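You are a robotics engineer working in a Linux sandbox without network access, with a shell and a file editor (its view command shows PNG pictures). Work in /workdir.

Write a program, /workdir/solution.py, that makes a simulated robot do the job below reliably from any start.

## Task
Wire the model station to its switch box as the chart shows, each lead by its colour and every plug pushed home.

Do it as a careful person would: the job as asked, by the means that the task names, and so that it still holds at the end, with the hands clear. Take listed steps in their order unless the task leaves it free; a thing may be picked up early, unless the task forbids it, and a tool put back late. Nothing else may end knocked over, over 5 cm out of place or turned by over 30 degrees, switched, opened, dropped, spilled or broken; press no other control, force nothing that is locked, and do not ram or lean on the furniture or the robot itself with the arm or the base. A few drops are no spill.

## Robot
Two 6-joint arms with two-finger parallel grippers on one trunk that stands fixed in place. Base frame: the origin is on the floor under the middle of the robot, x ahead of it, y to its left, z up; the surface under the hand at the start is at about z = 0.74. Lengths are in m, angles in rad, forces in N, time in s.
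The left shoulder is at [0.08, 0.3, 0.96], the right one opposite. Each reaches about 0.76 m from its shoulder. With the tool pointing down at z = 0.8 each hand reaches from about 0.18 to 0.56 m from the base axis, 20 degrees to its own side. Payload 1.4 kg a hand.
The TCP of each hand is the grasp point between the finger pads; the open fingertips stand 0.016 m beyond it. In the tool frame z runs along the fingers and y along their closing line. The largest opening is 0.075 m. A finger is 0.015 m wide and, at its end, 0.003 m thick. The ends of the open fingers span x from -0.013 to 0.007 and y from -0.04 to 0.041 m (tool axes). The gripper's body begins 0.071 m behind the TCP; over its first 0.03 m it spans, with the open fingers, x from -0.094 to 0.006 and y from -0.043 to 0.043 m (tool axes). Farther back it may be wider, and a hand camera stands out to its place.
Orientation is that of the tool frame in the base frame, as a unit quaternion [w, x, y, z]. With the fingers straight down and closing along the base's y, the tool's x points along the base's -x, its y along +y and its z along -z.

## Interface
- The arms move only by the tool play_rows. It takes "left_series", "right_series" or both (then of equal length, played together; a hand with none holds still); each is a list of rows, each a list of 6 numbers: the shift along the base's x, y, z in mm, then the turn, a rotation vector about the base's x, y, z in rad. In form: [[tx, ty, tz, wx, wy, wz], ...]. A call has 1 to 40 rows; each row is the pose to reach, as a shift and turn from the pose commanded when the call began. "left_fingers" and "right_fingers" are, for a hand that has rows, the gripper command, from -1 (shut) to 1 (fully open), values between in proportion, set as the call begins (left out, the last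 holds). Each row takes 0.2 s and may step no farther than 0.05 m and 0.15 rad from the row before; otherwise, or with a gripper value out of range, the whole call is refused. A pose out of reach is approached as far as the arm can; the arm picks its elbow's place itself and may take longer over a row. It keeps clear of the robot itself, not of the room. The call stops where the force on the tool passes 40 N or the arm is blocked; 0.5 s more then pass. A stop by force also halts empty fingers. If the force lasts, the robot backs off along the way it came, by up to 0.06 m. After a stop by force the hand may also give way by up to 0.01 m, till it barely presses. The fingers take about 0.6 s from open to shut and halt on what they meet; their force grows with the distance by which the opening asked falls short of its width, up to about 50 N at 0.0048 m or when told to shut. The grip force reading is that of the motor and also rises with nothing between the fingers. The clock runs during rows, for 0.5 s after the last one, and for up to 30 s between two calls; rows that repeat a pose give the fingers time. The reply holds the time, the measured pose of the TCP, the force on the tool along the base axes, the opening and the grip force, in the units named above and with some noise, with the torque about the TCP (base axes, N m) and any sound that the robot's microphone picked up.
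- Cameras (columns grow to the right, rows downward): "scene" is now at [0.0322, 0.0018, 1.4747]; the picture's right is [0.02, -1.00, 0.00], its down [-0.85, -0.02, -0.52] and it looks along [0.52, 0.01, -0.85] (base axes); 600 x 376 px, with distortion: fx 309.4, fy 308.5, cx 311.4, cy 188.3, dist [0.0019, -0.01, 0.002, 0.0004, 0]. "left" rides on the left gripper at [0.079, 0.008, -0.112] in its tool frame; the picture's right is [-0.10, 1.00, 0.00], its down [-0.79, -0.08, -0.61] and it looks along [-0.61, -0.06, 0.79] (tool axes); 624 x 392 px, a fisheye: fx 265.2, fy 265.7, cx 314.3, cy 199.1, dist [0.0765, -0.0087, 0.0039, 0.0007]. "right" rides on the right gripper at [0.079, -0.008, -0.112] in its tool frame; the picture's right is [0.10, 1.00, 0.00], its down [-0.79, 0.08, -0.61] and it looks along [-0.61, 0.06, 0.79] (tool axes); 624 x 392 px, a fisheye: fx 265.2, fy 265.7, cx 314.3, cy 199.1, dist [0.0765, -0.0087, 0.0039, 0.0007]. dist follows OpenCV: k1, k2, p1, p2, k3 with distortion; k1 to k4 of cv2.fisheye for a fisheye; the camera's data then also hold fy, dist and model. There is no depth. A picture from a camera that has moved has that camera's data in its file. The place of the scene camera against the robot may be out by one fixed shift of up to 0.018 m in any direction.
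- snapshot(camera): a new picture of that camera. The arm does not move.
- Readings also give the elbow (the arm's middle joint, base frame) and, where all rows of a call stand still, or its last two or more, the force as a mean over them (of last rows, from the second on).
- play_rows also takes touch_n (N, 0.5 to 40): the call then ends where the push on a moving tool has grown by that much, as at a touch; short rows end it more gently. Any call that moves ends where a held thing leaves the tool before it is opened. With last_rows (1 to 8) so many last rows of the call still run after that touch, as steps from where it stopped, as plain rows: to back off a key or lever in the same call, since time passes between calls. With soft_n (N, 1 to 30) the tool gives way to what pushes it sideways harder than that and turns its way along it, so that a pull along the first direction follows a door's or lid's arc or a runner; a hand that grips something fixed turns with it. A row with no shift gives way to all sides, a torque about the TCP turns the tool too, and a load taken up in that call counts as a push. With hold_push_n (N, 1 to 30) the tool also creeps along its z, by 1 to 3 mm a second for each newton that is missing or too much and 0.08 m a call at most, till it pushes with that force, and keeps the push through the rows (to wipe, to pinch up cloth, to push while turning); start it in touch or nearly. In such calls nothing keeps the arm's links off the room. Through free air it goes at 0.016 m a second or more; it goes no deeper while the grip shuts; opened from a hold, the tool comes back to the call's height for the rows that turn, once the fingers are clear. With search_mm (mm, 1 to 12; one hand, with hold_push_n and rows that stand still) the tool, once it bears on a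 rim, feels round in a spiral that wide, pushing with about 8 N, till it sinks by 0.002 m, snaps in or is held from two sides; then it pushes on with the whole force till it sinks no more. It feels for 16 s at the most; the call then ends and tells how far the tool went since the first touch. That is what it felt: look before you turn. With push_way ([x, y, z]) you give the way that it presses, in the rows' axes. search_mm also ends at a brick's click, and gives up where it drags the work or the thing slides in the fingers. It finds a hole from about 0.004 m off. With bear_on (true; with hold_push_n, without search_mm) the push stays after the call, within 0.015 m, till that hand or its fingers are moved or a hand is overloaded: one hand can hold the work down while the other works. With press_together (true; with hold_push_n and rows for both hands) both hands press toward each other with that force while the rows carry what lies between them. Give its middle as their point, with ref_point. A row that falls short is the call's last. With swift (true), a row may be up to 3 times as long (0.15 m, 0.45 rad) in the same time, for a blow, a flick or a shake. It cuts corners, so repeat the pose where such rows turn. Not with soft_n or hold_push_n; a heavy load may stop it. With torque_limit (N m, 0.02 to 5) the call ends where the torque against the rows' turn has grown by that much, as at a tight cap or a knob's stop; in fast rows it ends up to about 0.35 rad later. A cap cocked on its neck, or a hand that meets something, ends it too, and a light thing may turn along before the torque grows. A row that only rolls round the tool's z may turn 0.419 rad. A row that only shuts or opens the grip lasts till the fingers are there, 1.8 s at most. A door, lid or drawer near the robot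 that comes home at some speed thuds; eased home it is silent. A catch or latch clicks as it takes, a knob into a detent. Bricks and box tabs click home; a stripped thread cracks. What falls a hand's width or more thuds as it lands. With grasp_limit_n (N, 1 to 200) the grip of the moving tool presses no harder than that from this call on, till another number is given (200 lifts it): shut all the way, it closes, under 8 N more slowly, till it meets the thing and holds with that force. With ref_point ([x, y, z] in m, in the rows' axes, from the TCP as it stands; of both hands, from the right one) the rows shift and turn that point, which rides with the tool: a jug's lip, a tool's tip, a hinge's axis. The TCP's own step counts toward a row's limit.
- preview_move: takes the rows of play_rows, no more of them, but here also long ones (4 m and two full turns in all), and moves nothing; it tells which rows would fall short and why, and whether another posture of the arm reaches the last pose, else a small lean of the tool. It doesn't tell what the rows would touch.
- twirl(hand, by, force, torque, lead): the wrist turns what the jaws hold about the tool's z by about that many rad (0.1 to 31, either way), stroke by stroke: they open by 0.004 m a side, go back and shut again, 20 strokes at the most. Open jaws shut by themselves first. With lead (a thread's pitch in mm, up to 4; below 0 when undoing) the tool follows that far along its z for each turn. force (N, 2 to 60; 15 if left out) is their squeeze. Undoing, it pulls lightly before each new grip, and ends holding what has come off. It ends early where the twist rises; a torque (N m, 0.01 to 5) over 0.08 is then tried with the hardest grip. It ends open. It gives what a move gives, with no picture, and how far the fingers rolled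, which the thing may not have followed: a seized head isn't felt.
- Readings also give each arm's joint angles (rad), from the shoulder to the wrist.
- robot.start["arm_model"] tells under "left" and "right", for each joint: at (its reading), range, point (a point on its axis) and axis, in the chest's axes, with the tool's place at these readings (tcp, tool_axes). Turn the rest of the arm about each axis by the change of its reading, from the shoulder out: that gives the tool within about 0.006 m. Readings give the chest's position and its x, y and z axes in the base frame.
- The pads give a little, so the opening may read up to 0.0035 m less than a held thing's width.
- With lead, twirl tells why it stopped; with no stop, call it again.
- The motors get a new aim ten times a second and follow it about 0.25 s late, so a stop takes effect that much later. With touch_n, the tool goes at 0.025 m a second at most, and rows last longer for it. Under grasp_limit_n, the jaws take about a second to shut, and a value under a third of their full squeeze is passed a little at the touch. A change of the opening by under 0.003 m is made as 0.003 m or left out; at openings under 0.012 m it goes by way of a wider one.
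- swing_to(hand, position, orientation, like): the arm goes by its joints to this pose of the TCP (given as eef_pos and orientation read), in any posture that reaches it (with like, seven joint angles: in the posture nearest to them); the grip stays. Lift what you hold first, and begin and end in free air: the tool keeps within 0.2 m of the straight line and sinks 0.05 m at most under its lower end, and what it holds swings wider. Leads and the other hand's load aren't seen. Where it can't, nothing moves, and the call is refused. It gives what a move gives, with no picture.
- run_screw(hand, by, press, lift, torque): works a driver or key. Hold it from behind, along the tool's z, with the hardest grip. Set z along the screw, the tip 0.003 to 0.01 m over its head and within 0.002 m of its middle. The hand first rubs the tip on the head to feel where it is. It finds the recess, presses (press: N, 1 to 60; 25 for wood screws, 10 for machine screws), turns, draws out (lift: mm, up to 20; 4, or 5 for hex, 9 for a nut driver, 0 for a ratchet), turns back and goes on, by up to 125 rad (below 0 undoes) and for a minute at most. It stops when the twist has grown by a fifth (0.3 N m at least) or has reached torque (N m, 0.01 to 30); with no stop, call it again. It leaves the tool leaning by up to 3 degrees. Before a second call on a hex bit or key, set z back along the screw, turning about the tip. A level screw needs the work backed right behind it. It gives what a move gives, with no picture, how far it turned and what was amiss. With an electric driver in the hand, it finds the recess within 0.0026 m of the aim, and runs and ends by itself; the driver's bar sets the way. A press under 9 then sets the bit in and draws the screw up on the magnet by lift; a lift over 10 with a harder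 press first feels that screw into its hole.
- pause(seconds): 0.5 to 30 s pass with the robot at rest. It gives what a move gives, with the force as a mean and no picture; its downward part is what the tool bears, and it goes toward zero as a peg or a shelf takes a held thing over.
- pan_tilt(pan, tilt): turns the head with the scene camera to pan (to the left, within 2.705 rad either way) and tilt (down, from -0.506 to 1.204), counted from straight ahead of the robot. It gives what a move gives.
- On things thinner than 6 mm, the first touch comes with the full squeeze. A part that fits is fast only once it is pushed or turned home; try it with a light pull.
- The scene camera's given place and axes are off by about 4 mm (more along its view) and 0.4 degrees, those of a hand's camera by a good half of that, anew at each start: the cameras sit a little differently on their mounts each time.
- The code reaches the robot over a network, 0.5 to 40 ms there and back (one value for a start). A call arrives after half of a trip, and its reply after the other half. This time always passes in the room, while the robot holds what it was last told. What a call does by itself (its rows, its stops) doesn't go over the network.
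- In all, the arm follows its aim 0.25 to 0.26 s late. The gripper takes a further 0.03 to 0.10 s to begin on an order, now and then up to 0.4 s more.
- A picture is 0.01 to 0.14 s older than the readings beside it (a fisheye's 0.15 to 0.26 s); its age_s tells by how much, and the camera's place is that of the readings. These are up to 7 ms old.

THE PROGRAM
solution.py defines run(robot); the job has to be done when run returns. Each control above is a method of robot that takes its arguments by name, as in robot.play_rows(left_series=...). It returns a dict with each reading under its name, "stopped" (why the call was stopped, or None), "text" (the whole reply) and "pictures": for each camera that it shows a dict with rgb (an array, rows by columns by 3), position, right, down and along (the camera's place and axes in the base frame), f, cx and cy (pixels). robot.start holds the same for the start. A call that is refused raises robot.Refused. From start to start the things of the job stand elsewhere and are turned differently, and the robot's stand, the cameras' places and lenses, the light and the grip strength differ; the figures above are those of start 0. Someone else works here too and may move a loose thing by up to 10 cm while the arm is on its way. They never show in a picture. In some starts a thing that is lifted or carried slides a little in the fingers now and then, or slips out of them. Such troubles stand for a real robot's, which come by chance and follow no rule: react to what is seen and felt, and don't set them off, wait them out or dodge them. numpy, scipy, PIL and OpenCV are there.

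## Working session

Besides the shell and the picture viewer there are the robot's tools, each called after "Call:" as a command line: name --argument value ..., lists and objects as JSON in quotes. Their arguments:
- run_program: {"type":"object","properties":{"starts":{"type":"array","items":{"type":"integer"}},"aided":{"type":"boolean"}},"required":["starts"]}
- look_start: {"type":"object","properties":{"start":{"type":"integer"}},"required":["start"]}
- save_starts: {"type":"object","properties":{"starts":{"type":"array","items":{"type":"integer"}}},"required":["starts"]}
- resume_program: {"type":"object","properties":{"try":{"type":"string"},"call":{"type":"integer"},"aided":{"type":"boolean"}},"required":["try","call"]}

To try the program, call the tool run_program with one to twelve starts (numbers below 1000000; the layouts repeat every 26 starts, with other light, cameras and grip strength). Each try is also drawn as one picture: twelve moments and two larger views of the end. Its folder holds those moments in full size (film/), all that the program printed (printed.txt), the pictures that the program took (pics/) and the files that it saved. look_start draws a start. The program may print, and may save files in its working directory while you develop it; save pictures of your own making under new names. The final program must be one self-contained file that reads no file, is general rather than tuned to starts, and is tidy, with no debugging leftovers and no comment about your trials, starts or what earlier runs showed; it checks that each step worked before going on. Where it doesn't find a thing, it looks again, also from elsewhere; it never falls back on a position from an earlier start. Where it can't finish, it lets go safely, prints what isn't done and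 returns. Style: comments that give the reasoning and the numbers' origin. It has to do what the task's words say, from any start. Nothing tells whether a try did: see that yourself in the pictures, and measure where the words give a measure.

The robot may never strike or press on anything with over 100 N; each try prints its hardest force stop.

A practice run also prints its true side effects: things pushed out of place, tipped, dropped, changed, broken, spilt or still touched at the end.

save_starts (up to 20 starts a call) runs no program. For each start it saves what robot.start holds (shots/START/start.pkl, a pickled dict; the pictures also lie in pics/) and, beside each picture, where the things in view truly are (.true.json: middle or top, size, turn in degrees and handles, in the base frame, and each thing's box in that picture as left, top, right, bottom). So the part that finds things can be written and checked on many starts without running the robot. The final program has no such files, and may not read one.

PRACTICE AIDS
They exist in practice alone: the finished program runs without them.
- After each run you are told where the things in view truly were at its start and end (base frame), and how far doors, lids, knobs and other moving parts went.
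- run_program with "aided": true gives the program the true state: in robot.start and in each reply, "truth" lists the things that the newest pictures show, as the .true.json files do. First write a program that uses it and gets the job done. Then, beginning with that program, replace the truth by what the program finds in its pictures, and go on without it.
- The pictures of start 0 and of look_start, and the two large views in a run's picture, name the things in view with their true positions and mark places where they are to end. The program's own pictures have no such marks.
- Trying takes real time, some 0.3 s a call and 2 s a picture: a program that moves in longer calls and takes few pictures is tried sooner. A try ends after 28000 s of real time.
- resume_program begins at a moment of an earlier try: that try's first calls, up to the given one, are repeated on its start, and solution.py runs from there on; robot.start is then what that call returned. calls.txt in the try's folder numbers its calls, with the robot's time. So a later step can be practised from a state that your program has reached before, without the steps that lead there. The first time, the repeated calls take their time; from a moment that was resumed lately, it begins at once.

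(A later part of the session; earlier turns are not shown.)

```bash
cd /workdir; cat src/e_job.py
```

```text
# ---------------------------------------------------------------- the job

# The chart: each lead's socket on the box and on the station, counted from the left and from 0.
WIRING = {"red": (0, 1), "yellow": (1, 0), "green": (2, 4), "blue": (3, 2), "orange": (4, 6), "black": (5, 3),
          "purple": (6, 5)}
# The chart sets no order. A wired cord loops outward from the box's front to the station and covers the sockets there,
# so the box is filled from both ends inward; each cord then lies on top of those before it.
ORDER = [(colour, end) for colour in ("purple", "black", "orange", "red", "yellow", "green", "blue") for end in (0, 1)]
OUTWARD = {colour: 1 if box < 4 else -1 for colour, (box, _) in WIRING.items()}  # the side, as a sign of y, for each loop
FLIPPING = ("purple", "black", "red", "green")  # their sockets on the station do not draw their loops outward
# Tilts of the hand in degrees and their cost. 35 suits the fingers' sloping front and keeps the camera off the table;
# steeper ones serve where the camera would meet the robot's body.
TILTS = {35: 0, 31: 0.3, 40: 0.4, 25: 0.5, 15: 0.7, 7: 0.9, 0: 1.1, -7: 1.6}
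PAD = np.array([0.001, 0.0, 0.011])  # the middle of the pads at a lying plug's height, in the tool frame
CORD = 0.27  # m from a plug's tail to its twin's
# Where a plug can be held: place ahead of its nose, and radius there. Pin and tail serve to draw it out of a heap.
PARTS = {"body": (-BODY / 2, RADIUS), "pin": (0.009, 0.002), "tail": (-BODY - CONE - 0.004, 0.002)}
WIDE, NARROW = 0.008, 0.0045  # room to each side between the open fingers; a plug is placed to about 2 mm
STANDOFF = 0.014  # from the pin's tip to the face while the hand comes down, inside any cord that hangs there
HOME = 0.0027  # a plug that has not snapped stands out by 3 mm or more; pictures tell it to about 1 mm
SURE = 0.62  # plugs in plain sight score 0.75 or more, other things 0.55 at most
PATIENCE = 5000  # s after which nothing new is begun; without setbacks the job takes about 1200
RELAY = 6  # what it costs to lay a plug down and take it again; a fair grip costs under 1


class Grip:
    """How a hand takes a plug: its tilt, its lean, its heading against the plug's, and by which part.

    A direct grip is one with which the plug can go straight into its socket.
    """

    def __init__(self, arm, tilt, lean=0.0, skew=0.0, part="body", margin=WIDE, direct=False):
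        self.arm, self.tilt, self.lean, self.skew, self.part, self.margin = arm, tilt, lean, skew, part, margin
        self.direct, self.reversed = direct, abs(skew) > np.pi / 2
        # Steep fingers jut out ahead, so they must sit farther back to stay off the box's upper edge; but not so far
        # that one pad misses the body of a skewed plug.
        rearmost = 0.0205 * max(tilt, 0) - 0.0275 + 0.01 * abs(np.sin(skew))
        self.along = min(-0.015, rearmost) if direct else PARTS[part][0]
        if part == "tail":  # tilted pads reach less far ahead, and the bare cord is too thin to be felt
            self.along += 0.008 * tilt * max(np.cos(skew), 0)
        # A skewed plug needs more room between the fingers.
        self.opening = 2 * (PARTS[part][1] + margin) + 0.02 * abs(np.sin(skew))

    def pose(self, plug, follow=0.0):
        """Pads around the part and the lowest fingertip on the table; the tilt follows a share of the plug's pitch."""
        R = tool_axes(plug.yaw + self.skew, self.tilt + follow * plug.pitch * np.cos(self.skew), self.lean)
        p = plug.at(self.along) - R @ PAD
        p[2] += TABLE - np.vstack(self.arm.fingers((p, R), self.opening))[:, 2].min()
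        return p, R

    def held(self):
        """The plug in the tool frame, if it is taken by its body as meant."""
        axis = np.array([-np.cos(self.tilt), 0, np.sin(self.tilt)])
        return Plug(PAD - axis * self.along, axis)


def crowding(view, plug, part, margin):
    """The cost of what lies where the fingers would land and sweep: about 12 for a cord right across."""
    along, radius = PARTS[part]
    across = np.linspace(radius + 0.003, radius + margin + 0.004, 6)
    points = (plug.at(along + np.linspace(-0.014 if part == "body" else -0.009, 0.007, 9))[:, None]
              + np.r_[across, -across][:, None] * unit(np.cross(UP, plug.axis)))
    # Seen at a slant, the plug itself covers some of these places.
    beside = np.abs((points - plug.nose) @ unit(np.cross(plug.axis, plug.middle - view.p))) > radius + 0.0025
    share = np.where(view.sees(points) & beside, view.sample(view.clutter, points), 0.03).mean()
    return float(np.clip(60 * (share - 0.015), 0, 12))


class Socket:
    """A held plug before its socket; places are those of the pin's tip: depth behind the face, aside, higher."""

    def __init__(self, arm, held, target, reserve=0):
        """A plan asks for a reserve of 1, since the plug will not be held quite as planned."""
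        self.arm, self.held, self.target, self.reserve = arm, held, target, reserve
        self.tall = target.nose[2] > TABLE + 0.04  # the station's front, not the box's
        self.axes = np.array([target.axis, unit(np.cross(UP, target.axis)), UP])
        self.usable = any(self.fits(lean, force) for force in (16, 13) for lean in rad([0, 10, -10, 20, -20]))

    def fits(self, lean, force):
        """Lines the plug up with the socket at this lean of the hand; True if the arm can lead it in and push so hard."""
        arm, held, target = self.arm, self.held, self.target
        tilt = np.arctan2(held.axis[2], -held.axis[0])
        R = tool_axes(target.yaw, tilt, lean)
        self.R = rotm(np.cross(R @ held.axis, target.axis)) @ R
        q = arm.angles(*self.pose(PIN))
        # With the elbow bent by less than 0.6 rad, the arm is too near its full reach to be led finely.
        # Steep fingers would meet the models on the station; flat ones bring the camera down among the cords.
        if q is None or q[2] < 0.6 + 0.15 * self.reserve or not rad(27 if self.tall else -12) < tilt < rad(46):
            return False
        self.strength = arm.strength(q, target.axis, target.nose)
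        return self.strength >= force + self.reserve and arm.room(*self.pose(-STANDOFF), 0.011) > 0.03 + 0.04 * self.reserve

    def update(self, held):
        """Takes over how the plug is truly held, and lines it up afresh if the arm can."""
        lined_up, self.held = Socket(self.arm, held, self.target), held
        if lined_up.usable and np.linalg.norm(rotv(lined_up.R @ self.R.T)) < rad(15):
            self.R, self.strength = lined_up.R, lined_up.strength

    def headroom(self):
        """How far the fingers' sloping fronts stay before the upper edge of the face when the plug is home."""
        p, R = self.pose(PIN)
        depth, _, height = self.axes @ ((FINGER[1::2] * [1, 0, 1]) @ R.T + p - self.target.nose).T
        return -np.interp(0.0275 if self.tall else 0.0154, height, depth)

    def pose(self, depth, aside=0.0, higher=0.0):
        return self.target.nose + np.array([depth, aside, higher]) @ self.axes - self.R @ self.held.at(PIN), self.R

    def tip(self):
        return self.axes @ (self.held.moved(*self.arm.pose()).at(PIN) - self.target.nose)

    def press(self, force, *place, rock=0.0):
        """Pushes straight in; with rock (rad), the hand first circles once about the pin, leaning by that much."""
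        p, R = self.pose(*place)
        pin = p + R @ self.held.at(PIN / 2)
        turns = [rotm(rock * np.array([0, np.cos(angle), np.sin(angle)]) @ self.axes)
                 for angle in np.linspace(0, 2 * np.pi, 17) if rock]
        poses = [(pin + turn @ (p - pin), turn @ R) for turn in turns] + [(p, R)]
        if not self.arm.press(poses, force * self.target.axis, self.held.at(PIN)):
            raise Setback("the arm was stopped")
        if np.abs(self.tip() - place).max() > 0.012:
            raise Setback("the plug does not meet the face where it should")

    def ease(self):
        """Takes the push away, so that the hand does not spring forward when the fingers open."""
        self.arm.lead = np.zeros(6)
        self.arm.press([self.pose(*self.tip())], np.zeros(3), self.held.at(PIN), step=0.015)

    def back_off(self):
        self.arm.go([self.pose(-STANDOFF, *self.tip()[1:])], step=0.008)


class Job:
    def __init__(self, robot):
        self.robot = robot
        self.arms = [Arm(robot, "left"), Arm(robot, "right")]
        self.rig = None
        self.seated = set()  # of places: (colour, 0 for the box or 1 for the station)
        self.snapped = set()  # those among them where a snap was heard
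        self.unsure = set()  # those where the last push brought none
        self.setbacks = dict.fromkeys(ORDER, 0)
        self.cleared = dict.fromkeys(WIRING, 0)  # how often a lead was moved out of another's way
        self.loose = {colour: [] for colour in WIRING}  # where free plugs were last seen
        self.lost_at = {}  # where to begin looking for a plug that is not in that list
        self.failures = []  # of (spot, grip) that came to nothing
        self.handled = 0  # counts the times that leads were moved, after which what was seen is stale
        self.tints, self.serves, self.parked = {}, {}, set()
        self.ground = lattice(np.array([0.1, -0.75, TABLE]), np.array([0.003, 0, 0]), np.array([0, 0.003, 0]), 250, 500)
        # For each lead, what else lies there: 0 is bare table, 1 anything, 0.5 unseen.
        self.litter = {colour: np.full(self.ground.shape[:2], 0.5, np.float32) for colour in WIRING}
        self.looks = 0  # since a plug was last reached for
        self.searched = {}  # the count of handlings at which each lead was last searched for

    def home(self, colour, end):
        """The plug as it sits when it is pushed home."""
        owner = self.rig.station if end else self.rig.box
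        return Plug(owner.socket(WIRING[colour][end]), heading(owner.pose[2]))

    def open_ends(self, colour):
        return [end for end in (0, 1) if (colour, end) not in self.seated]

    def anchor(self, colour):
        """Where the cord is held by a plug that is already home, or None."""
        return next((self.home(colour, end).at(-BODY - CONE) for end in (0, 1) if (colour, end) in self.seated), None)

    def outward(self, colour, point):
        """How far a point lies beside a lead's socket on the box, toward where its loop should hang."""
        return OUTWARD[colour] * (self.rig.box.local(point) - self.rig.box.local(self.home(colour, 0).nose))[1]

    def failed_at(self, plug, within=0.015):
        """The grips on this spot that came to nothing."""
        return [grip for place, grip in self.failures if np.linalg.norm(place - plug.middle) < within]

    def credit(self, plug):
        return plug.score - 0.05 * len(self.failed_at(plug))

    def free_plugs(self, colour):
        """The likeliest of the plugs that were seen, as many as the lead has free."""
        return sorted(self.loose[colour], key=self.credit, reverse=True)[:len(self.open_ends(colour))]

    def found(self, colour):
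        return any(self.credit(plug) > SURE for plug in self.loose[colour])

    # ------------------------------------------------------------ moving

    def clearance(self, arm, p, R, gap=0.028):
        """How near the hand comes to anything but the table under its fingertips."""
        points, radii = arm.hull((p, R), gap)
        gaps = [self.rig.distance(points) - radii, (points[:, 2] - TABLE - radii)[-len(HAND):]]
        for place in self.seated:
            line = self.home(*place).at(-np.linspace(0, BODY + CONE, 5))
            gaps.append(np.linalg.norm(points[:, None] - line, axis=-1).min(1) - radii - RADIUS)
        return min(gap.min() for gap in gaps)

    def park(self, arm):
        """Out to its own side, where it hides nothing and leaves the other arm room."""
        if arm not in self.parked:
            p, R = np.array([0.27, 0.45 * arm.sign, 1.0]), tool_axes(0, 0)
            adrift = arm.adrift
            arm.move(self.route(arm, p - 0.05 * adrift * UP, R, 0.09, [arm.pose()[0]]), hold=2)
            if adrift:
                arm.swing(p, R)
            self.parked.add(arm)

    def route(self, arm, p, R, over, via, gap=0.0):
        """Up, across and down: as low as clears the rig, and as far ahead as the hand needs to turn clear of the robot."""
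        arm.rest = (np.zeros(3), np.eye(3))
        (p0, R0), goal, gap = arm.pose(), arm.angles(p, R), max(gap, arm.gap)
        if goal is None:
            raise Setback("out of reach")
        stops, routes = via + [p], []
        for height in TABLE + np.arange(over, 0.28, 0.03):
            for ahead in (0, 0.27, 0.33):
                poses = [(np.maximum(at, [ahead, -1, height]), arm.pose(arm.q + (goal - arm.q) * k / (len(stops) - 1))[1])
                         for k, at in enumerate(stops)]
                if p0[2] < height - 0.03 and arm.room(p0 + 0.02 * UP, R0, gap) > 0:
                    poses.insert(0, (p0 + 0.02 * UP, R0))
                if ahead > p[0]:
                    poses.append((np.maximum(p, [0, -1, min(height, p[2] + 0.03)]), R))
                commands = arm.path([pose for pose in poses if arm.room(*pose) > 0] + [(p, R)])
                # Near both ends, the rig is as close as it has to be.
                across = [q for q in commands if min(np.linalg.norm((arm.pose(q)[0] - end)[:2]) for end in (p0, p)) > 0.015]
                lack = (sum(max(0.015 - self.clearance(arm, *arm.pose(q), gap), 0) for q in across)
                        + sum(max(min(0.008, arm.spare(goal, gap)) - arm.spare(q, gap), 0) for q in commands))
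                if lack < 0.001:
                    return commands
                routes.append((lack + 0.01 * (height + ahead), commands))
        return min(routes, key=lambda route: route[0])[1]

    def travel(self, arm, p, R, opening=None):
        for other in self.arms:
            if other is not arm or arm.adrift:
                self.park(other)
        self.parked.discard(arm)
        arm.move(self.route(arm, p, R, 0.09, [arm.pose()[0]], opening or 0), hold=2, opening=opening)

    def tow(self, grip, colour, commands):
        """Moves with a plug, a few centimetres at a time, so that a slip or a snag is noticed at once."""
        arm = grip.arm
        trail = [arm.command] * 2
        for command in commands:
            arm.move([command], hold=0, step=0.03)
            self.lost_at[colour] = arm.pose()[0]
            self.check_grip(grip)
            # Free, the hand rests up to 12 mm off its command; 22 mm is a pull of about 8 N.
            if arm.lag() > 0.022 + 0.01 * arm.adrift:
                arm.move(trail[:-3:-1], step=0.02)
                raise Setback("the cord is caught")
            trail.append(command)

    def carry(self, grip, colour, p, R, over):
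        arm, anchor = grip.arm, self.anchor(colour)
        via = [arm.pose()[0]]
        if anchor is not None and np.linalg.norm(anchor - via[0]) > CORD - 0.06:
            via[0] = via[0] + 0.03 * unit(anchor - via[0])  # a stretched cord leaves no length for rising
< truncated lines 257-721 >
...rest
        view = self.look(arm, learn=False)
        p, R = arm.pose()
        # The picture gives the nose's direction; the touch puts it one pin's length before the face.
        guess = socket.held.moved(p, R)
        ray = R @ ((guess.nose - view.p) @ R * [1, 0, 1])
        guess.nose += ray * ((target.at(-PIN) - guess.nose) @ target.axis) / (ray @ target.axis)
        held, arm.rest = find_held(view, colour, guess).seen_from(p, R), rest
        NOTE("nose", socket.held.nose, held.nose, round(np.degrees(held.pitch - socket.held.pitch)), view.tracked, self.truth(colour))
        HELD(self, arm, view, colour, held, "touch")
        if (held.nose - socket.held.nose) @ held.axis > 0.007:  # the pads are then on the body's very edge
            raise Setback("the plug has slid in the fingers")
        socket.update(held)
        face = socket.tip()[0]
        arm.go([socket.pose(-0.01, aside)], step=0.008)
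        return face

    def find_hole(self, grip, socket, face):
        """Pokes where the hole most likely is, ruling out each place where the pin meets the face."""
        arm = socket.arm
        places = np.stack(np.meshgrid(*[np.arange(-0.007, 0.0071, 0.0005)] * 2), -1)
        # The pin is placed to about 1.3 mm, now and then worse, and less well in height.
        belief = sum(share * np.exp(-((places / spread) ** 2).sum(-1) / 2)
                     for share, spread in ((1, [0.0011, 0.0015]), (0.15, [0.002, 0.005])))
        for poke in range(14):
            aim = places.reshape(-1, 2)[cv2.GaussianBlur(belief, (0, 0), 2).argmax()]
            for depth in (-0.008, -0.0065, -0.005):
                arm.step(*socket.pose(depth, *aim))
            self.check_grip(grip)
            if not poke:
                self.look(arm)
            for depth in (-0.004, -0.0028, -0.0016, -0.0004):
                arm.step(*socket.pose(depth, *aim))
            lead, landed = arm.lead, socket.tip()
            arm.step(*socket.pose(0.0015, *aim))
            arm.lead = lead
            socket.press(5, 0.002, *aim)
            first = socket.tip()  # DEV
            if socket.tip()[0] > face + 0.001:
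                socket.press(8, socket.tip()[0] + 0.002, *socket.tip()[1:])
            NOTE("poke", aim * 1000, landed * 1000, first * 1000, socket.tip() * 1000, face * 1000, arm.force)
            if socket.tip()[0] > face + 0.004:
                return
            # The hole's funnel would have caught the pin within 1.4 mm.
            belief *= 1 - 0.9 * np.exp(-(np.linalg.norm(places - landed[1:], axis=-1) / 0.0014) ** 4)
            arm.go([socket.pose(-0.012, *aim)], step=0.008)
        raise Setback("the pin does not find the hole")

    def push(self, socket):
        """Pushes ever harder until the plug snaps, then once more. Returns the force at which it did, or None.

        A straight plug snaps at about 11 N. What it takes beyond that is the friction of a pin that is askew by a degree
        or two, which rocking takes away.
        """
        arm, centre = socket.arm, socket.tip()[1:]
        forces = [*range(14, socket.strength - 1, 3), socket.strength]
        for force, rock in [(11, 0)] + [(force, rock) for force in forces for rock in (0, rad(3))]:
            socket.press(force, min(socket.tip()[0] + 0.002, PIN + 0.001), *centre, rock=rock)
            NOTE("push", force, socket.strength, socket.tip() * 1000, arm.force, arm.sounds, "rock" * bool(rock))
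            if "snap" in arm.sounds:
                socket.press(min(force + 4, socket.strength), PIN + 0.001, *centre)
                break
        socket.ease()
        NOTE("eased", socket.tip() * 1000, arm.gap, arm.sounds, round(socket.headroom() * 1000, 1))
        snapped, arm.sounds = "snap" in arm.sounds, ""
        return force if snapped else None

    def fresh_grip(self, arm, target):
        """The Socket for an arm that grips a plug which already stands in it; None if it cannot."""
        sockets = (Socket(arm, Grip(arm, rad(tilt), direct=True).held(), target) for tilt in TILTS)
        return next((socket for socket in sockets if socket.usable), None)

    def regrip(self, socket, depth):
        """Grips a plug afresh that stands in its socket, which lets it line itself up with the hole."""
        arm, target = socket.arm, socket.target
        arm.grip(0.02)
        arm.settle(*socket.pose(depth))
        arm.grip(0)
        self.check_grip(Grip(arm, 0))
        socket.held = Plug(target.at(depth - PIN), target.axis).seen_from(*arm.pose())

    def push_home(self, place, socket):
        """From here on the plug stays in its socket, whatever happens.

        A plug that is held askew goes hard, and fingers too near its nose meet the face first. Either can leave it short,
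        for the snap comes up to 2 mm before the end: both call for a new grip and a second push.
        """
        arm = socket.arm
        self.seated.add(place)
        self.unsure.add(place)
        try:
            snapped = self.push(socket)
            again = (not snapped or snapped > 14 or socket.headroom() < 0.002) and self.fresh_grip(arm, socket.target)
            if again:
                self.regrip(again, min(socket.tip()[0], PIN - 0.001))
                snapped = self.push(again) or snapped
            if snapped or place in self.snapped:  # one that has stayed home does not snap a second time
                self.snapped.add(place)
                self.unsure.discard(place)
        except Setback as setback:
            self.report(setback, place)
            arm.play([arm.q])
        self.let_go(arm)

    def insert(self, grip, place, socket):
        arm, (colour, end) = grip.arm, place
        # 15 mm aside, the plug's rim shows against the plain face and not against the gold ring.
        aside = 0.015 * (arm.sign if (3 - WIRING[colour][end]) * arm.sign < 3 else -arm.sign)
        self.carry(grip, colour, *socket.pose(-STANDOFF, aside), 0.085 + 0.02 * end)
        self.look(arm)
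        socket.target = self.home(*place)
        arm.sounds = ""
        try:
            self.find_hole(grip, socket, self.feel_plug(colour, socket, aside))
        except Setback:
            socket.back_off()
            raise
        self.push_home(place, socket)

    def reseat(self, place, out):
        """Pushes a plug home that stands out of its socket, with the stronger arm; False if the fingers find none."""
        sockets = [self.fresh_grip(arm, self.home(*place)) for arm in self.arms]
        socket = max(filter(None, sockets), key=lambda socket: socket.strength, default=None)
        if socket is None:
            raise Setback("the socket is out of reach")
        arm = socket.arm
        p, R = socket.pose(PIN - out)
        self.travel(arm, p + 0.03 * UP, R, opening=0.022)
        self.look(arm)
        for height in (0.022, 0.016, 0.01, 0.004):
            arm.step(p + height * UP, R)
        arm.sounds = ""
        try:
            self.regrip(socket, PIN - out)
        except Setback:
            if arm.shut and arm.gap < 0.006:  # a cord at the most
                self.let_go(arm)
                return False
            self.let_go(arm)
            raise
        self.push_home(place, socket)
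        return True

    def handle(self, place, colour, plug, grip):
        """A plug goes into its socket, or to a better place."""
        arm, awkward = grip.arm, self.awkward(colour, plug)
        twins = [other for other in self.free_plugs(colour) if other is not plug]
        NOTE("grip", place, colour, arm.side, grip.part, grip.margin, np.degrees([grip.tilt, grip.lean, grip.skew]), grip.direct, plug.middle, round(np.degrees(plug.yaw)), [round(c) for c in plug.crowding.values()], "hoist" * bool(awkward and grip.direct))
        try:
            held = self.pick(colour, plug, grip)
            self.loose[colour] = []
            if grip.direct:
                try:
                    socket, twin = Socket(arm, held, self.home(*place)), (twins + [plug])[0]
                    if not socket.usable:
                        raise Setback("the socket is out of this grip's reach")
                    if awkward:
                        twin = self.hoist(grip, colour, socket, twin)
                    self.insert(grip, place, socket)
                    self.lost_at[colour] = self.dragged(colour, twin).middle
                    return
                except Setback as setback:
                    if arm.gap < 0.0097:
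                        grip.part = "tail"  # it has slid in the fingers, but may still be carried to a good place
                    self.check_grip(grip)
                    self.report(setback, place)
                    self.failures.append((plug.middle, grip))
            self.lay_down(grip, colour, plug, twins, place[0])
            self.setbacks[place] += colour == place[0] and not grip.direct  # so that this cannot go on for ever
        except Setback:
            self.failures.append((plug.middle, grip))
            raise

    # ------------------------------------------------------------ the whole job

    def report(self, setback, place=None):
        if place:
            self.setbacks[place] += 1
        print(f"!{len(self.robot.calls)} {place and place[0] + str(place[1])}: {setback}")

    def recover(self, place):
        """Looks for a plug that is neither home nor in the list."""
        colour, turn = place[0], 40 * (self.setbacks[place] % 2)
        self.searched[colour] = self.handled
        self.search(colour, turn)
        if not self.found(colour):
            out = self.standing_out(self.overlook(self.home(*place).middle, turn), *place)
            if (out is None or not self.reseat(place, out)) and not self.loose[colour]:
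                raise Setback("no free plug in sight")

    def advance(self, place):
        """One step toward filling a socket: look, move another lead's plug out of the way, or take a plug."""
        colour = place[0]
        if not self.loose[colour] or not self.found(colour) and self.searched.get(colour) != self.handled:
            return self.recover(place)
        obstacles = [(other, plug) for other in WIRING if other != colour and self.cleared[other] < 3
                     for plug in self.free_plugs(other) if plug.score > SURE and self.under_loop(colour, plug)]
        options = [(*self.plan(other, plug, False), other, plug) for other, plug in obstacles]
        # One that is hard to take is better left where it is.
        options = [option for option in options if option[0] < RELAY + 6] or [
            (*self.plan(colour, plug), colour, plug) for plug in self.free_plugs(colour)]
        NOTE("options", [(o[2], round(o[0], 1)) for o in options])
        _, grip, other, plug = min(options, key=lambda option: option[0])
        if grip is None:
            self.loose[colour] = []
            raise Setback("the plug cannot be reached")
        if plug.seen < self.handled and self.looks < 3:
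            plug.seen, self.looks = self.handled, self.looks + 1
            return self.survey(plug.middle)
        self.looks = 0
        self.cleared[other] += other != colour
        self.handle(place, other, plug, grip)
        if other != colour:
            self.survey(plug.middle)
        elif place in self.unsure:
            self.check(place)

    def check(self, place):
        """Looks at a plug that is taken to be home, from several sides if need be, and sees to it if it is not."""
        outs, empty = [], False
        for turn in (0, 45, -25):
            view = self.overlook(self.home(*place).middle, turn)
            out = self.standing_out(view, *place)
            if out is not None and out < HOME and place in self.snapped:
                self.unsure.discard(place)
                return
            outs += [] if out is None else [out]
            empty = empty or self.shows_empty(view, place)
        if outs or place in self.unsure and not empty:
            self.unsure.add(place)
            empty = not self.reseat(place, np.median(outs) if outs else 0.003)
        if empty and not outs:
            for places in (self.seated, self.snapped, self.unsure):
                places.discard(place)
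            self.lost_at[place[0]] = self.home(*place).middle
            raise Setback("the plug has come out")

    def attempt(self, step, *arguments, place=None):
        """Runs a step and tells whether it went through; whatever goes wrong in it, the hands end empty and clear."""
        try:
            step(*arguments)
            return True
        except (Setback, self.robot.Refused) as setback:
            self.report(setback, place)
        for arm in self.arms:
            for _ in range(2):
                try:
                    self.withdraw(arm)
                    break
                except (Setback, self.robot.Refused) as setback:
                    self.report(setback)
        return False

    def wire(self):
        self.setbacks = dict.fromkeys(ORDER, 0)
        while max(arm.reply["time_s"] for arm in self.arms) < PATIENCE:
            todo = [(colour, end) for colour, end in ORDER
                    if self.open_ends(colour)[:1] == [end] and self.setbacks[colour, end] < 11]
            if not todo:
                break
            # A plug that gives much trouble waits for the others, which may be what is in its way.
            place = min(todo, key=lambda place: self.setbacks[place] > 6)
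            self.attempt(self.advance, place, place=place)

    def inspect(self):
        """Looks at every plug once more, since handling the others may have drawn it out."""
        doubts = sorted(self.seated, key=lambda place: self.home(*place).nose[1])
        while doubts:
            place = doubts.pop(0)
            if place not in self.unsure:
                view = self.overlook(self.home(*place).middle)
                outs = {other: self.standing_out(view, *other) for other in [place] + doubts
                        if np.linalg.norm(self.home(*other).middle - self.home(*place).middle) < 0.12}
                fine = [other for other, out in outs.items() if out is not None and out < HOME and other not in self.unsure]
                doubts = [other for other in doubts if other not in fine]
                if place in fine:
                    continue
            self.attempt(self.check, place, place=place)

    def run(self):
        if any(self.attempt(self.calibrate) for _ in range(3)):
            self.attempt(self.search)
            for _ in range(4):
                self.wire()
                if self.attempt(self.inspect) and len(self.seated - self.unsure) == len(ORDER):
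                    break
        for arm in self.arms * 2:
            self.attempt(self.park, arm)
        print("!seated", len(self.seated), "unsure", self.unsure, "missing", set(ORDER) - self.seated, self.handled, len(self.robot.calls))


def run(robot):
    Job(robot).run()
```

```bash
cd /workdir; sed -n 255,500p src/e_job.py
```

```text
        if anchor is not None and np.linalg.norm(anchor - via[0]) > CORD - 0.06:
            via[0] = via[0] + 0.03 * unit(anchor - via[0])  # a stretched cord leaves no length for rising
        start, end = self.rig.box.local(via[0]), self.rig.box.local(p)
        if start[0] > -0.04 and abs(start[1]) > 0.17 and abs(end[1]) < abs(start[1]) - 0.05 and end[0] < 0:
            via.append(self.rig.box.world([-0.09, start[1], 0.05]))  # keeps what trails off the box's corner
        if anchor is not None and end[2] > 0.05:
            # A cord's slack stays on the side from which its plug comes to the station.
            y = self.rig.box.local(anchor)[1]
            if self.outward(colour, via[0]) < 0.03:
                via.append(self.rig.box.world([-0.03, y + 0.15 * OUTWARD[colour], 0.05]))
            if abs(y) > 0.1:  # the two outermost can come in low, so that a twisted cord does not flip over
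                via, over = via + [self.rig.box.world([0.04, y + 0.17 * OUTWARD[colour], 0.05])], 0.075
        self.tow(grip, colour, self.route(arm, p, R, over, via))

    # ------------------------------------------------------------ seeing

    def look(self, arm, learn=True):
        view = arm.snapshot()
        view.tracked = self.rig.track(arm, view, learn=learn)
        tint = table_colour(view, self.rig)
        self.tints[arm] = self.tints[arm] if tint is None else tint
        sort_colours(view, self.tints[arm])
        SEEN(self, arm, view)
        return view

    def calibrate(self):
        """Finds the rig with the head, then shows it to each hand's camera from several sides."""
        self.rig = Rig(self.arms)
        for arm in self.arms:
            arm.go([(np.array([0.27, 0.45 * arm.sign, 1.0]), tool_axes(0, 0))], opening=0.028)
            self.parked.add(arm)
        for pan, tilt in ((0, 1.0), (0, 0.85), (0.25, 1.0), (-0.25, 1.0)):
            self.robot.pan_tilt(pan=pan, tilt=tilt)
            pose, score = self.rig.locate(View(self.robot.snapshot(camera="scene")["pictures"]["scene"]))
            NOTE("rig", pose, score)
            if score > 0.6:
                break
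        else:
            raise Setback("the station is not in sight")
        self.rig.set(pose)
        # Places against the box and the hand's heading and tilt; the first ones show both rows of sockets whole.
        stands = [(-0.02, 0.02, 0.15, 0, 33), (-0.04, 0.10, 0.12, -15, 33), (-0.05, 0.0, 0.09, 0, 35),
                  (0.02, 0.08, 0.10, 10, 33), (0.02, 0.17, 0.13, -45, 25), (-0.06, 0.2, 0.11, -50, 15)]
        for arm in self.arms:
            good = 0
            for x, y, z, yaw, tilt in stands * 2:
                p, R = self.rig.box.world([x, y * arm.sign, z]), tool_axes(rad(yaw * arm.sign), rad(tilt))
                if good < len(stands) and arm.room(p, R) > 0.05:
                    self.travel(arm, p, R)
                    view = arm.snapshot()
                    if (self.rig.track if good else self.rig.lock)(arm, view):
                        good += 1
                        self.rig.gather(view)
                        tint = table_colour(view, self.rig)
                        self.tints[arm] = self.tints.get(arm) if tint is None else tint
                    NOTE("cal", arm.side, good, getattr(view, "fit", None))
            if good < 3:
                raise Setback(f"the {arm.side} camera does not find the sockets")
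        self.rig.learn()

    def in_sight(self, view, points, steepness, distance):
        rays = view.p - points
        length = np.linalg.norm(rays, axis=-1)
        return ((rays[..., 2] > np.sin(rad(steepness)) * length) & (length < distance) & view.sees(points)
                & ~self.rig.hides(view, points))

    def spot(self, view, colours, around, size):
        """Brings the list of free plugs up to date from a picture of the table around a point."""
        cell = 0.002
        points = lattice(np.r_[around[:2] - size / 2, LYING], np.array([cell, 0, 0]), np.array([0, cell, 0]),
                         *[int(size / cell)] * 2)
        # Flatter than 25 degrees or farther than 0.4 m, a plug is too few pixels to judge.
        useful = self.in_sight(view, points, 25, 0.4)

        def judged(plug):
            """Seen well enough to trust what lies beside it, or that it is gone."""
            off = np.abs(plug.middle - around)[:2].max()
            ends = plug.at(np.array([0.004, -BODY - 0.004]))
            return off < 0.03 or off < size / 2 - 0.02 and self.in_sight(view, ends, 48, 0.35).all()

        for colour in colours:
            anchor, plugs = self.anchor(colour), []
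            for plug in spot_plugs(view, colour, points, useful):
                # A plug in a socket looks like one that lies behind it on the table.
                plugged = any(plug.axis @ home.axis > 0.97
                              and np.linalg.norm(np.cross(plug.middle - view.p, unit(home.middle - view.p))) < 0.014
                              for home in (self.home(colour, 0), self.home(colour, 1)))
                on_rig = self.rig.hides(view, plug.at(np.linspace(-BODY, 0, 3))).any()
                if not plugged and not on_rig and (anchor is None or np.linalg.norm(plug.middle - anchor) < CORD + 0.06):
                    plug.crowding = {(part, margin): crowding(view, plug, part, margin)
                                     for part in PARTS for margin in (WIDE, NARROW)}
                    plug.seen = self.handled if judged(plug) else -1
                    plugs.append(plug)
            NOTE("spot", colour, [(plug.middle, round(np.degrees(plug.yaw)), round(plug.score, 2), plug.seen, round(plug.crowding["body", WIDE], 1)) for plug in plugs])
            old = [plug for plug in self.loose[colour] if not judged(plug)]
            self.loose[colour] = []
            for plug in sorted(plugs + old, key=lambda plug: (plug.seen < self.handled, plug in old, -plug.score)):
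                if all(np.linalg.norm(plug.middle - other.middle) > 0.011 + 0.008 * (plug.seen != other.seen)
                       for other in self.loose[colour]):
                    self.loose[colour].append(plug)
            del self.loose[colour][3:]

    def overlook(self, spot, turn=0):
        """A picture from above a point with the nearer hand, whose heading can be turned to see round a cord."""
        arms = sorted(self.arms, key=lambda arm: -arm.sign * spot[1] - 0.1 * (arm not in self.parked))
        for tilt in rad([0, 12, 25, 38]):
            for arm in arms:
                for yaw in rad((np.array([-20, 10, -50]) - turn) * arm.sign):
                    R = tool_axes(yaw, tilt)
                    # The part of the picture that the fingers leave free lies about 15 degrees ahead of the tool.
                    p = spot - 0.24 * heading(yaw, tilt + rad(15 - 90)) - R @ [0.079, 0, -0.112]
                    if arm.room(p, R, 0.075) > 0.08 and self.clearance(arm, p, R, 0.075) > 0.02:
                        self.travel(arm, p, R, opening=0.075)
                        return self.look(arm)
        return None

    def survey(self, spot, turn=0):
        """Notes the free plugs and the bare table around a point."""
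        view = self.overlook(np.r_[spot[:2], LYING], turn)
        if view:
            seen = self.in_sight(view, self.ground, 35, 0.4)
            for colour, litter in self.litter.items():
                others = view.clutter * (cv2.dilate(view.maps[colour], np.ones((5, 5))) < 0.5)
                litter[seen] = view.sample(cv2.dilate(others, np.ones((3, 3))), self.ground[seen])
            self.spot(view, [colour for colour in WIRING if self.open_ends(colour)], spot, 0.5)

    def search(self, colour=None, turn=0):
        """Goes over the table: all of it, or from where a lead was lost until it is found."""
        spots = [self.rig.box.world([x, y, 0]) for x, y in
                 [(-0.12, -0.2), (-0.1, -0.33), (0.03, -0.3), (0.17, -0.32), (0.07, -0.1), (-0.11, 0.0), (0.07, 0.1),
                  (0.17, 0.32), (0.03, 0.3), (-0.1, 0.33), (-0.12, 0.2)]]
        if colour:
            near, anchor = self.lost_at.get(colour, self.home(colour, 0).nose), self.anchor(colour)
            spots = [near] + sorted((spot for spot in spots if anchor is None or np.linalg.norm(spot - anchor) < CORD + 0.12),
                                    key=lambda spot: np.linalg.norm(spot - near))
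        for spot in spots:
            self.survey(spot, turn)
            if colour and self.found(colour):
                break

    def standing_out(self, view, colour, end):
        """How far a plug stands out of its socket in a picture; None if it does not show there."""
        home = self.home(colour, end)
        if not view or not view.sees(home.at(-np.linspace(0, BODY + CONE, 5))).all():
            return None
        outs = np.arange(0, PIN, 0.0005)
        scores = np.array([plug_score(view, colour, home.at(-out), home.axis) for out in outs])
        best = np.argmax(scores - 20 * outs)  # where cords hide the ends, a slight edge does not speak against home
        NOTE("inspect", colour, end, np.array([outs[best] * 1000, 2]), scores[best], view.tracked)
        return outs[best] if scores[best] > 0.3 else None

    def shows_empty(self, view, place):
        """Whether a socket's bare ring and hole show in a picture."""
        face = (self.rig.box_front, self.rig.front)[place[1]]
        return bool(view) and any(np.linalg.norm(owner.world(mark) - self.home(*place).nose) < 0.002
                                  for owner, mark, _ in face.matches(view, 0.003))

    # ------------------------------------------------------------ planning

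    def choose_grip(self, plug, place, limit=40):
        """The cost of the cheapest grip that an arm can take, for a place or for none, and the grip."""
        options = []
        for arm in self.arms:
            for tilt, tilt_cost in TILTS.items():
                if place and (arm, tilt, place) not in self.serves:
                    held = Grip(arm, rad(tilt), direct=True).held()
                    self.serves[arm, tilt, place] = Socket(arm, held, self.home(*place), 1).usable
                for part, margin in plug.crowding or [("body", WIDE)]:
                    cost = (tilt_cost + plug.crowding.get((part, margin), 0) + 0.7 * (margin == NARROW)
                            + (part != "body") * (0.5 + tilt / 20) - 0.3 * (arm.sign * plug.nose[1] > 0))
                    for back in (0, 180):
                        direct = self.serves.get((arm, tilt, place), False) and part == "body" and not back
                        extra = RELAY * (not direct) + sum(1 + (part == failed.part) * (1 + 2 * (direct == failed.direct))
                                                           for failed in self.failed_at(plug))
                        if direct or tilt in (35, 15, 0):
                            options += [(cost + extra + (lean / 12) ** 2 + (skew / 22) ** 2 * WIDE / margin,
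                                         arm, (tilt, lean, skew + back), part, margin, direct)
                                        for lean in (0, 10, -10, 20, -20, 30, -30) for skew in range(-60, 61, 10)]
        best, rooms = (99, None), {}
        for cost, arm, angles, part, margin, direct in sorted(options, key=lambda option: option[0]):
            if cost >= min(limit, best[0]):
                break
            key = (arm, angles, part)
            if rooms.get(key, 1) > 0.07:
                grip = Grip(arm, *wrap(rad(angles)), part, margin, direct)
                p, R = grip.pose(plug)
                if key not in rooms:
                    rooms[key] = min(arm.room(p, R), arm.room(p + 0.03 * UP, R) + 0.03)
                gap = self.clearance(arm, p, R, grip.opening) if rooms[key] > 0.07 else 0
                # What only just fits may no longer do so when the plug is seen from close by.
                cost += 1.0 * (rooms[key] < 0.13) + 1.5 * (gap < 0.008)
                if gap > 0.003 and cost < best[0]:
                    best = (cost, grip)
        return best

    def before_socket(self, colour, plug):
        """Whether a plug lies where its twin and the cord would cover it once that is in the box."""
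        x, y, _ = self.rig.box.local(plug.middle) - self.rig.box.local(self.home(colour, 0).nose)
        return -0.16 < x < 0 and abs(y) < 0.07

    def under_loop(self, colour, plug, margin=0.0):
        """Whether a plug lies where this lead will hang: a loop of 0.27 m bulges 0.11 m to one side."""
        x, y, _ = self.rig.box.local(plug.middle)
        middle = np.mean([self.rig.box.local(self.home(colour, end).nose)[1] for end in (0, 1)])
        return abs(x) < 0.085 + margin and abs(y - middle) < 0.11 + margin

    def wrong_end(self, colour, plug):
        """A cord keeps the U that it lies in: whether that would bend inward with this plug in the box."""
        return any(plug.axis @ twin.axis > 0 and (twin.score > SURE or np.linalg.norm(twin.middle - plug.middle) < 0.06)
                   and np.cross(plug.axis + twin.axis, twin.middle - plug.middle)[2] * OUTWARD[colour] < 0
                   for twin in self.free_plugs(colour))

    def awkward(self, colour, plug):
        """Whether the twin would be left hard to take if this plug were simply drawn to the box."""
        twin = next((other for other in self.free_plugs(colour) if other is not plug and other.score > SURE), None)
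        if twin is None:
            return self.anchor(colour) is None
        # The black lead runs inward to the station; left as it lay, its loop would flip over onto the empty sockets.
        # Within 0.3 m of the robot, a tilted hand has no room for its camera.
        return (colour == "black" or self.wrong_end(colour, plug) or plug.axis @ twin.axis < 0.7 or twin.middle[0] < 0.3
                or self.before_socket(colour, twin) or self.bed_cost((colour, 1), self.dragged(colour, twin), 0.03) > 3)

    def dragged(self, colour, plug):
        """Where a plug is drawn to when its twin goes into the box."""
        anchor = self.home(colour, 0).at(-BODY - CONE) * [1, 1, 0] + LYING * UP
        away = plug.nose - anchor
        return plug if np.linalg.norm(away) < CORD - 0.02 else Plug(anchor + (CORD - 0.01) * unit(away), away)

    def waits_for(self, place):
        """The other leads that are to be wired before this place."""
        return {colour for colour, end in ORDER[:ORDER.index(place)] if end and self.open_ends(colour)} - {place[0]}

    def littered(self, colour, plug, behind, room):
        """The share of the table that other leads cover, around a plug and as far behind it."""
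        line = plug.at(np.arange(-BODY - behind, room + 0.001, 0.006))
        area = line[:, None] + np.arange(-room, room + 0.001, 0.004)[:, None] * heading(plug.yaw + np.pi / 2)
        return View.pick(self.litter[colour], (area - self.ground[0, 0])[..., :2] / 0.003).mean()

    def bed_cost(self, place, plug, room):
        """What speaks against a plug's lying here: what else lies within room (m), loops to come, and failures."""
        colour, end = place
        return (30 * self.littered(colour, plug, room, room) + len(self.failed_at(plug, 0.04))
                + 10 * any(self.under_loop(other, plug) for other in self.waits_for(place))
                + 2 * end * (self.outward(colour, plug.middle) < 0.05))

    def best_bed(self, place, options, feasible):
```

```bash
cd /workdir; sed -n 500,725p src/e_job.py
```

```text
    def best_bed(self, place, options, feasible):
        """Of (cost, plug) options, the cheapest once the grip that it allows is counted in; None if none is feasible."""
        best, least, tried = None, np.inf, 0
        for cost, plug in sorted(options, key=lambda option: option[0]):
            if cost > least or tried > 60:
                break
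            if feasible(plug):
                tried += 1
                cost += min(self.choose_grip(plug, place, 2.5)[0] + 0.3, RELAY + 1)
                if cost < least:
                    best, least = plug, cost
        NOTE("bed", place, best and (best.middle, np.degrees(best.yaw)), least)
        return best

    def plan(self, colour, plug, direct=True):
        """The cost of taking this plug for the lead's next socket, or just to move it, and the grip."""
        place = (colour, self.open_ends(colour)[0]) if direct else None
        key = (place, len(self.failures))
        if key not in plug.plans:
            plug.plans[key] = self.choose_grip(plug, place)
        cost, grip = plug.plans[key]
        if direct:
            cost += 1.5 * self.awkward(colour, plug) + (RELAY + 1) * (colour in FLIPPING and self.wrong_end(colour, plug))
        return cost + 12 * max(0.7 - plug.score, 0), grip

    # ------------------------------------------------------------ handling

    def close_in(self, colour, planned, grip):
        """Brings the open hand down to just above a plug and finds it exactly, from two heights."""
        arm = grip.arm
        p, R = grip.pose(planned)
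        height = next(h for h in (0.09, 0.07, 0.05, 0.03) if h < 0.04 or arm.room(p + h * UP, R) > 0.02)
        self.travel(arm, p + height * UP, R, opening=max(grip.opening, 0.028))
        first = self.look(arm)
        plug = fit_either_way(first, colour, planned, (0.006, 0.005, 1e-4, 0.1, 1e-3), (0.03, 0.03, 1e-4, 0.5, 1e-3), 0.1)
        NOTE("hover", plug.middle, plug.axis, plug.score)
        if plug.score > 0.3 and plug.axis @ planned.axis > 0.9:
            p, R = grip.pose(plug)
            arm.go([(p + 0.024 * UP, R)], hold=2, step=0.025, opening=grip.opening)
            plug = fit_plug([first, self.look(arm)], colour, plug, (0.004, 0.001, 0.004, 0.04, 0.15),
                            (0.03, 0.02, 0.008, 0.3, 0.25))
            # A plug rests on the table; if it seems to lie higher, the fit and the hand's height share the blame.
            error = (plug.middle[2] - TABLE - rest_height(plug.pitch)) * UP
            NOTE("plug", plug.middle, np.degrees([plug.yaw, plug.pitch]), error[2] * 1000, plug.score, self.truth(colour))
            if plug.score > 0.45:
                arm.rest = (arm.rest[0] - error / 2, arm.rest[1])
                if abs(plug.pitch) > rad(9):  # three times what the fit errs by
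                    return plug.moved(-error, np.eye(3))
                return lying(plug.middle, plug.yaw)
        self.spot(first, [colour], planned.middle, 0.28)  # someone may have moved it by 0.1 m
        raise Setback("the plug is not where it was")

    def pick(self, colour, planned, grip):
        """Takes a plug off the table and returns its pose in the tool frame."""
        arm = grip.arm
        self.lost_at[colour] = planned.middle
        self.loose[colour].remove(planned)
        plug = self.close_in(colour, planned, grip)
        for follow in (1, 0.5, 0):
            p, R = grip.pose(plug, follow)
            if min(arm.room(p, R), arm.room(p + 0.025 * UP, R)) > 0.02 and self.clearance(arm, p, R, grip.opening) > 0:
                break
        else:
            raise Setback("the plug lies out of this grip's reach")
        self.handled += 1
        for height in (0.02, 0.017, 0.014, 0.009, 0.004, 0):
            arm.step(p + height * UP, R)
            if height < 0.01 and arm.pose()[0][2] > p[2] + height + 0.008:
                break
        else:
            arm.press([(p, R)], -3 * UP, PAD)
        NOTE("down", (arm.pose()[0] - p) * 1000, arm.force)
        if arm.pose()[0][2] > p[2] + 0.006:
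            raise Setback("a finger has landed on something")
        if plug.at(grip.along)[2] > LYING + 0.002:
            arm.settle(p + (plug.at(grip.along)[2] - LYING) * UP, R, 0.0012)
        arm.grip(0)
        self.check_grip(grip)
        p, R = arm.pose()
        # The pads turn the plug square to themselves.
        level = unit(np.cross(R[:, 1], UP))
        level *= np.sign(level @ plug.axis)
        axis = unit(R.T @ (level + np.tan(plug.pitch) * UP) * [1, 0, 1])
        held = Plug(R.T @ (plug.at(grip.along) - p) * [1, 0, 1] - axis * grip.along, axis)
        # Drawn backward first, the pin does not lift a cord that lies over it.
        lift = [(p + 0.004 * UP - 0.012 * level, R), (p + 0.025 * UP - 0.022 * level, R)]
        if grip.part == "pin" or any(arm.room(*pose) < 0.05 or self.clearance(arm, *pose, arm.gap) < 0.006 for pose in lift):
            lift = [(p + 0.025 * UP, R)]
        arm.go(lift, step=0.012)
        self.check_grip(grip)
        NOTE("held", held.nose, held.axis, arm.gap)
        return held

    def draw_out(self, grip, colour, twin):
        """Draws a lead from under a cord that lies across it, which would else be thrown over or lifted along."""
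        arm, R = grip.arm, grip.arm.pose()[1]
        if self.littered(colour, twin, 0.13, 0.02) > 0.03:
            for p in twin.at(np.array([-0.26, -0.22, -0.18])) + 0.08 * UP:
                if abs(twin.nose[1]) + 0.1 < abs(p[1]) < 0.58 and arm.room(p, R) > 0.07 and self.clearance(arm, p, R) > 0.02:
                    return self.tow(grip, colour, self.route(arm, p, R, 0.06, [arm.pose()[0]]))

    def hoist(self, grip, colour, socket, twin):
        """Hangs a lead from the held plug, which untwists it, and lays its other end where it can be taken well.

        The twin comes down on its pin and tips over toward the hand. It ends with its middle 39 mm from that spot, and
        with 0.7 of the heading that points away from the socket.
        """
        arm, home = grip.arm, socket.target

        def above(spot, higher=0.0):
            """With the hand 0.34 m high, the twin's pin hangs 15 mm above the table and 45 mm behind it."""
            p = spot + [0.045, 0, 0.34 - RADIUS + higher]
            return next(((p, R) for R in (tool_axes(0, rad(35)), tool_axes(0, rad(55))) if arm.room(p, R) > 0.03), None)

        def footing(plug):
            return plug.middle + 0.039 * heading(plug.yaw / 0.7)

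        options = []
        for x in np.arange(-0.1, 0.17, 0.02):
            for y in np.arange(-0.38, 0.39, 0.02):
                middle = self.rig.box.world([x, y, 0])
                plug = lying(middle, 0.7 * np.arctan2(*(middle - home.at(-0.08))[1::-1]))
                span = np.linalg.norm(plug.at(-BODY - CONE) - home.at(-BODY - CONE))
                if 0.1 < span < CORD - 0.045 and self.rig.distance(plug.at(np.array([PIN, -BODY - CONE]))).min() > 0.035:
                    options.append((self.bed_cost((colour, 1), plug, 0.036) + 2 * np.linalg.norm(middle - twin.middle), plug))
        bed = self.best_bed((colour, 1), options, lambda plug: above(footing(plug)))
        if bed is None:
            return twin
        self.draw_out(grip, colour, twin)
        top, R = above(footing(bed))
        # The twin goes round the box's end, and high enough to pass over the loops that hang there.
        corner = np.array([footing(bed)[0], max(twin.middle[1], footing(bed)[1], key=abs), LYING])
        spots = [*np.linspace(twin.middle, corner, 5), footing(bed)]
        poses = list(filter(None, (above(spot, 0.05) or above(spot, 0.025) or above(spot) for spot in spots)))
        self.tow(grip, colour, arm.path(poses[:1]))
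        arm.go(poses[1:] + [(top, R)], step=0.02, hold=6)
        end, turn = socket.pose(-0.026, 0, 0.07)[0], rotv(socket.R @ R.T)
        # Straight down at first, so that the pin has a footing before the cord draws sideways.
        poses = [(top + (end - top) * [across, across, down], rotm(across * turn) @ R)
                 for across, down in ((0, 0.16), (0.25, 0.26), (0.5, 0.42), (0.75, 0.65), (1, 1))]
        arm.go([pose for pose in poses if arm.room(*pose) > 0.02], step=0.015)
        self.lost_at[colour] = bed.middle
        self.check_grip(grip)
        return bed

    @staticmethod
    def check_grip(grip):
        # The 12 mm body reads 10.8 mm in the soft pads; its tail or a cord reads far less, a cord beside it more.
        least, most = (0.0097, 0.0122) if grip.part == "body" else (0.001, 0.0122)
        if not least < grip.arm.gap < most:
            raise Setback(f"the fingers do not hold the plug by its {grip.part} ({grip.arm.gap} m)")

    def let_go(self, arm):
        """Opens the fingers a little and lifts them off, straight up where the arm can."""
        if arm.shut:
            arm.grip(max(0.022, arm.gap + 0.008))
        p, R = arm.pose()
        ways = [p + rise * UP - (0.04 - rise) * R[:, 2] for rise in (0.04, 0.02, 0)]
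        # At full reach only the way to the shoulder is left, and at the robot's body only the way ahead.
        ways += [p + 0.03 * UP + 0.04 * way for way in (unit(arm.chain.points[0] - p), heading(0.0))
                 if self.clearance(arm, p + 0.015 * UP + 0.02 * way, R) > 0.005]
        poses = [(way, R @ rotm([0, nod, 0])) for nod in (0, 0.15, -0.15) for way in ways]  # a nod frees a wrist at its stop
        arm.go([max(poses, key=lambda pose: min(arm.room(*pose, arm.gap), 0.02))], step=0.02)

    def lay_down(self, grip, colour, origin, twins, wanted):
        """Lays the held plug on bare table, clear of the wanted lead's loop and where a good grip can be taken."""
        arm, anchor, place = grip.arm, self.anchor(colour), (colour, self.open_ends(colour)[0])
        target, here = self.home(*place), arm.pose()[0]
        upright = Grip(arm, grip.tilt, 0, np.pi * grip.reversed, grip.part, direct=grip.direct)
        now = np.arctan2(-arm.pose()[1][0, 1], arm.pose()[1][1, 1]) - upright.skew  # the plug's present heading
        # The top reaches 0.13 m or more before the box. Drawn straight back, a lead keeps its shape.
        beds = [lying(self.rig.box.world([x, y, 0]), yaw) for x in np.arange(-0.1, 0.17, 0.02)
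                for y in np.arange(-0.42, 0.43, 0.03) for yaw in rad(np.arange(-120, 121, 30))]
        beds += [lying(origin.at(-back), origin.yaw) for back in np.arange(0.035, 0.11, 0.01)]
        options = []
        for plug in beds:
            if (self.rig.distance(plug.at(np.arange(-0.048, 0.025, 0.012))).min() > 0.02
                    and self.rig.box.local(plug.middle)[0] > -0.11
                    and (anchor is None or np.linalg.norm(plug.at(-BODY - CONE) - anchor) < CORD - 0.05)):
                cost = (self.bed_cost(place, plug, 0.024) + 3 * np.linalg.norm(plug.nose - here)
                        + 5 * any(np.linalg.norm(twin.middle - plug.middle) < 0.033 for twin in twins)
                        + 3 * self.before_socket(colour, plug))
                if wanted != colour:
                    cost += 10 * self.under_loop(wanted, plug, 0.015) + abs(wrap(plug.yaw - now))
                else:
                    cost += 3 * np.linalg.norm(plug.nose - target.nose) + 0.4 * abs(plug.yaw)
                options.append((cost, plug))

        def feasible(plug):
            p, R = upright.pose(plug)
            return min(arm.room(p, R), arm.room(p + 0.06 * UP, R)) > 0.07 and self.clearance(arm, p, R) > 0.01

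        plug = self.best_bed(place, options, feasible)
        if plug is None:
            raise Setback("no place to lay the plug down")
        p, R = upright.pose(plug)
        self.carry(grip, colour, p + 0.022 * UP, R, 0.06)
        self.look(arm)
        for height in (0.014, 0.008, 0.004, 0.0015):
            arm.step(p + height * UP, R)
        self.let_go(arm)
        self.lost_at[colour] = plug.middle

    def withdraw(self, arm):
        """After a setback: lowers what the hand holds as far as there is room, lets go and gets clear."""
        p, R = arm.pose()
        if arm.shut and arm.gap > 0.001:
            for drop in np.arange(p[2] - TABLE - 0.022, 0, -0.01):
                if all(arm.room(p - h * UP, R) > 0 and self.clearance(arm, p - h * UP, R) > 0.006 for h in (drop, drop / 2)):
                    arm.play(arm.path([(p - drop * UP, R)]), step=0.015)
                    break
        if arm.shut or p[2] < TABLE + 0.08 or arm.spare(arm.q, arm.gap) < 0:
            self.let_go(arm)

    def feel_plug(self, colour, socket, aside):
        """Learns where the held plug's pin truly is, by a touch on the face beside the socket and a picture."""
        arm, target = socket.arm, socket.target
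        for depth in (-0.012, -0.008, -0.003, 0.002):
            arm.step(*socket.pose(depth, aside))
        socket.press(5, 0.002, aside, 0)
        NOTE("touch", socket.tip() * 1000, arm.force)
        rest = arm.rest
        view = self.look(arm, learn=False)
        p, R = arm.pose()
        # The picture gives the nose's direction; the touch puts it one pin's length before the face.
        guess = socket.held.moved(p, R)
```

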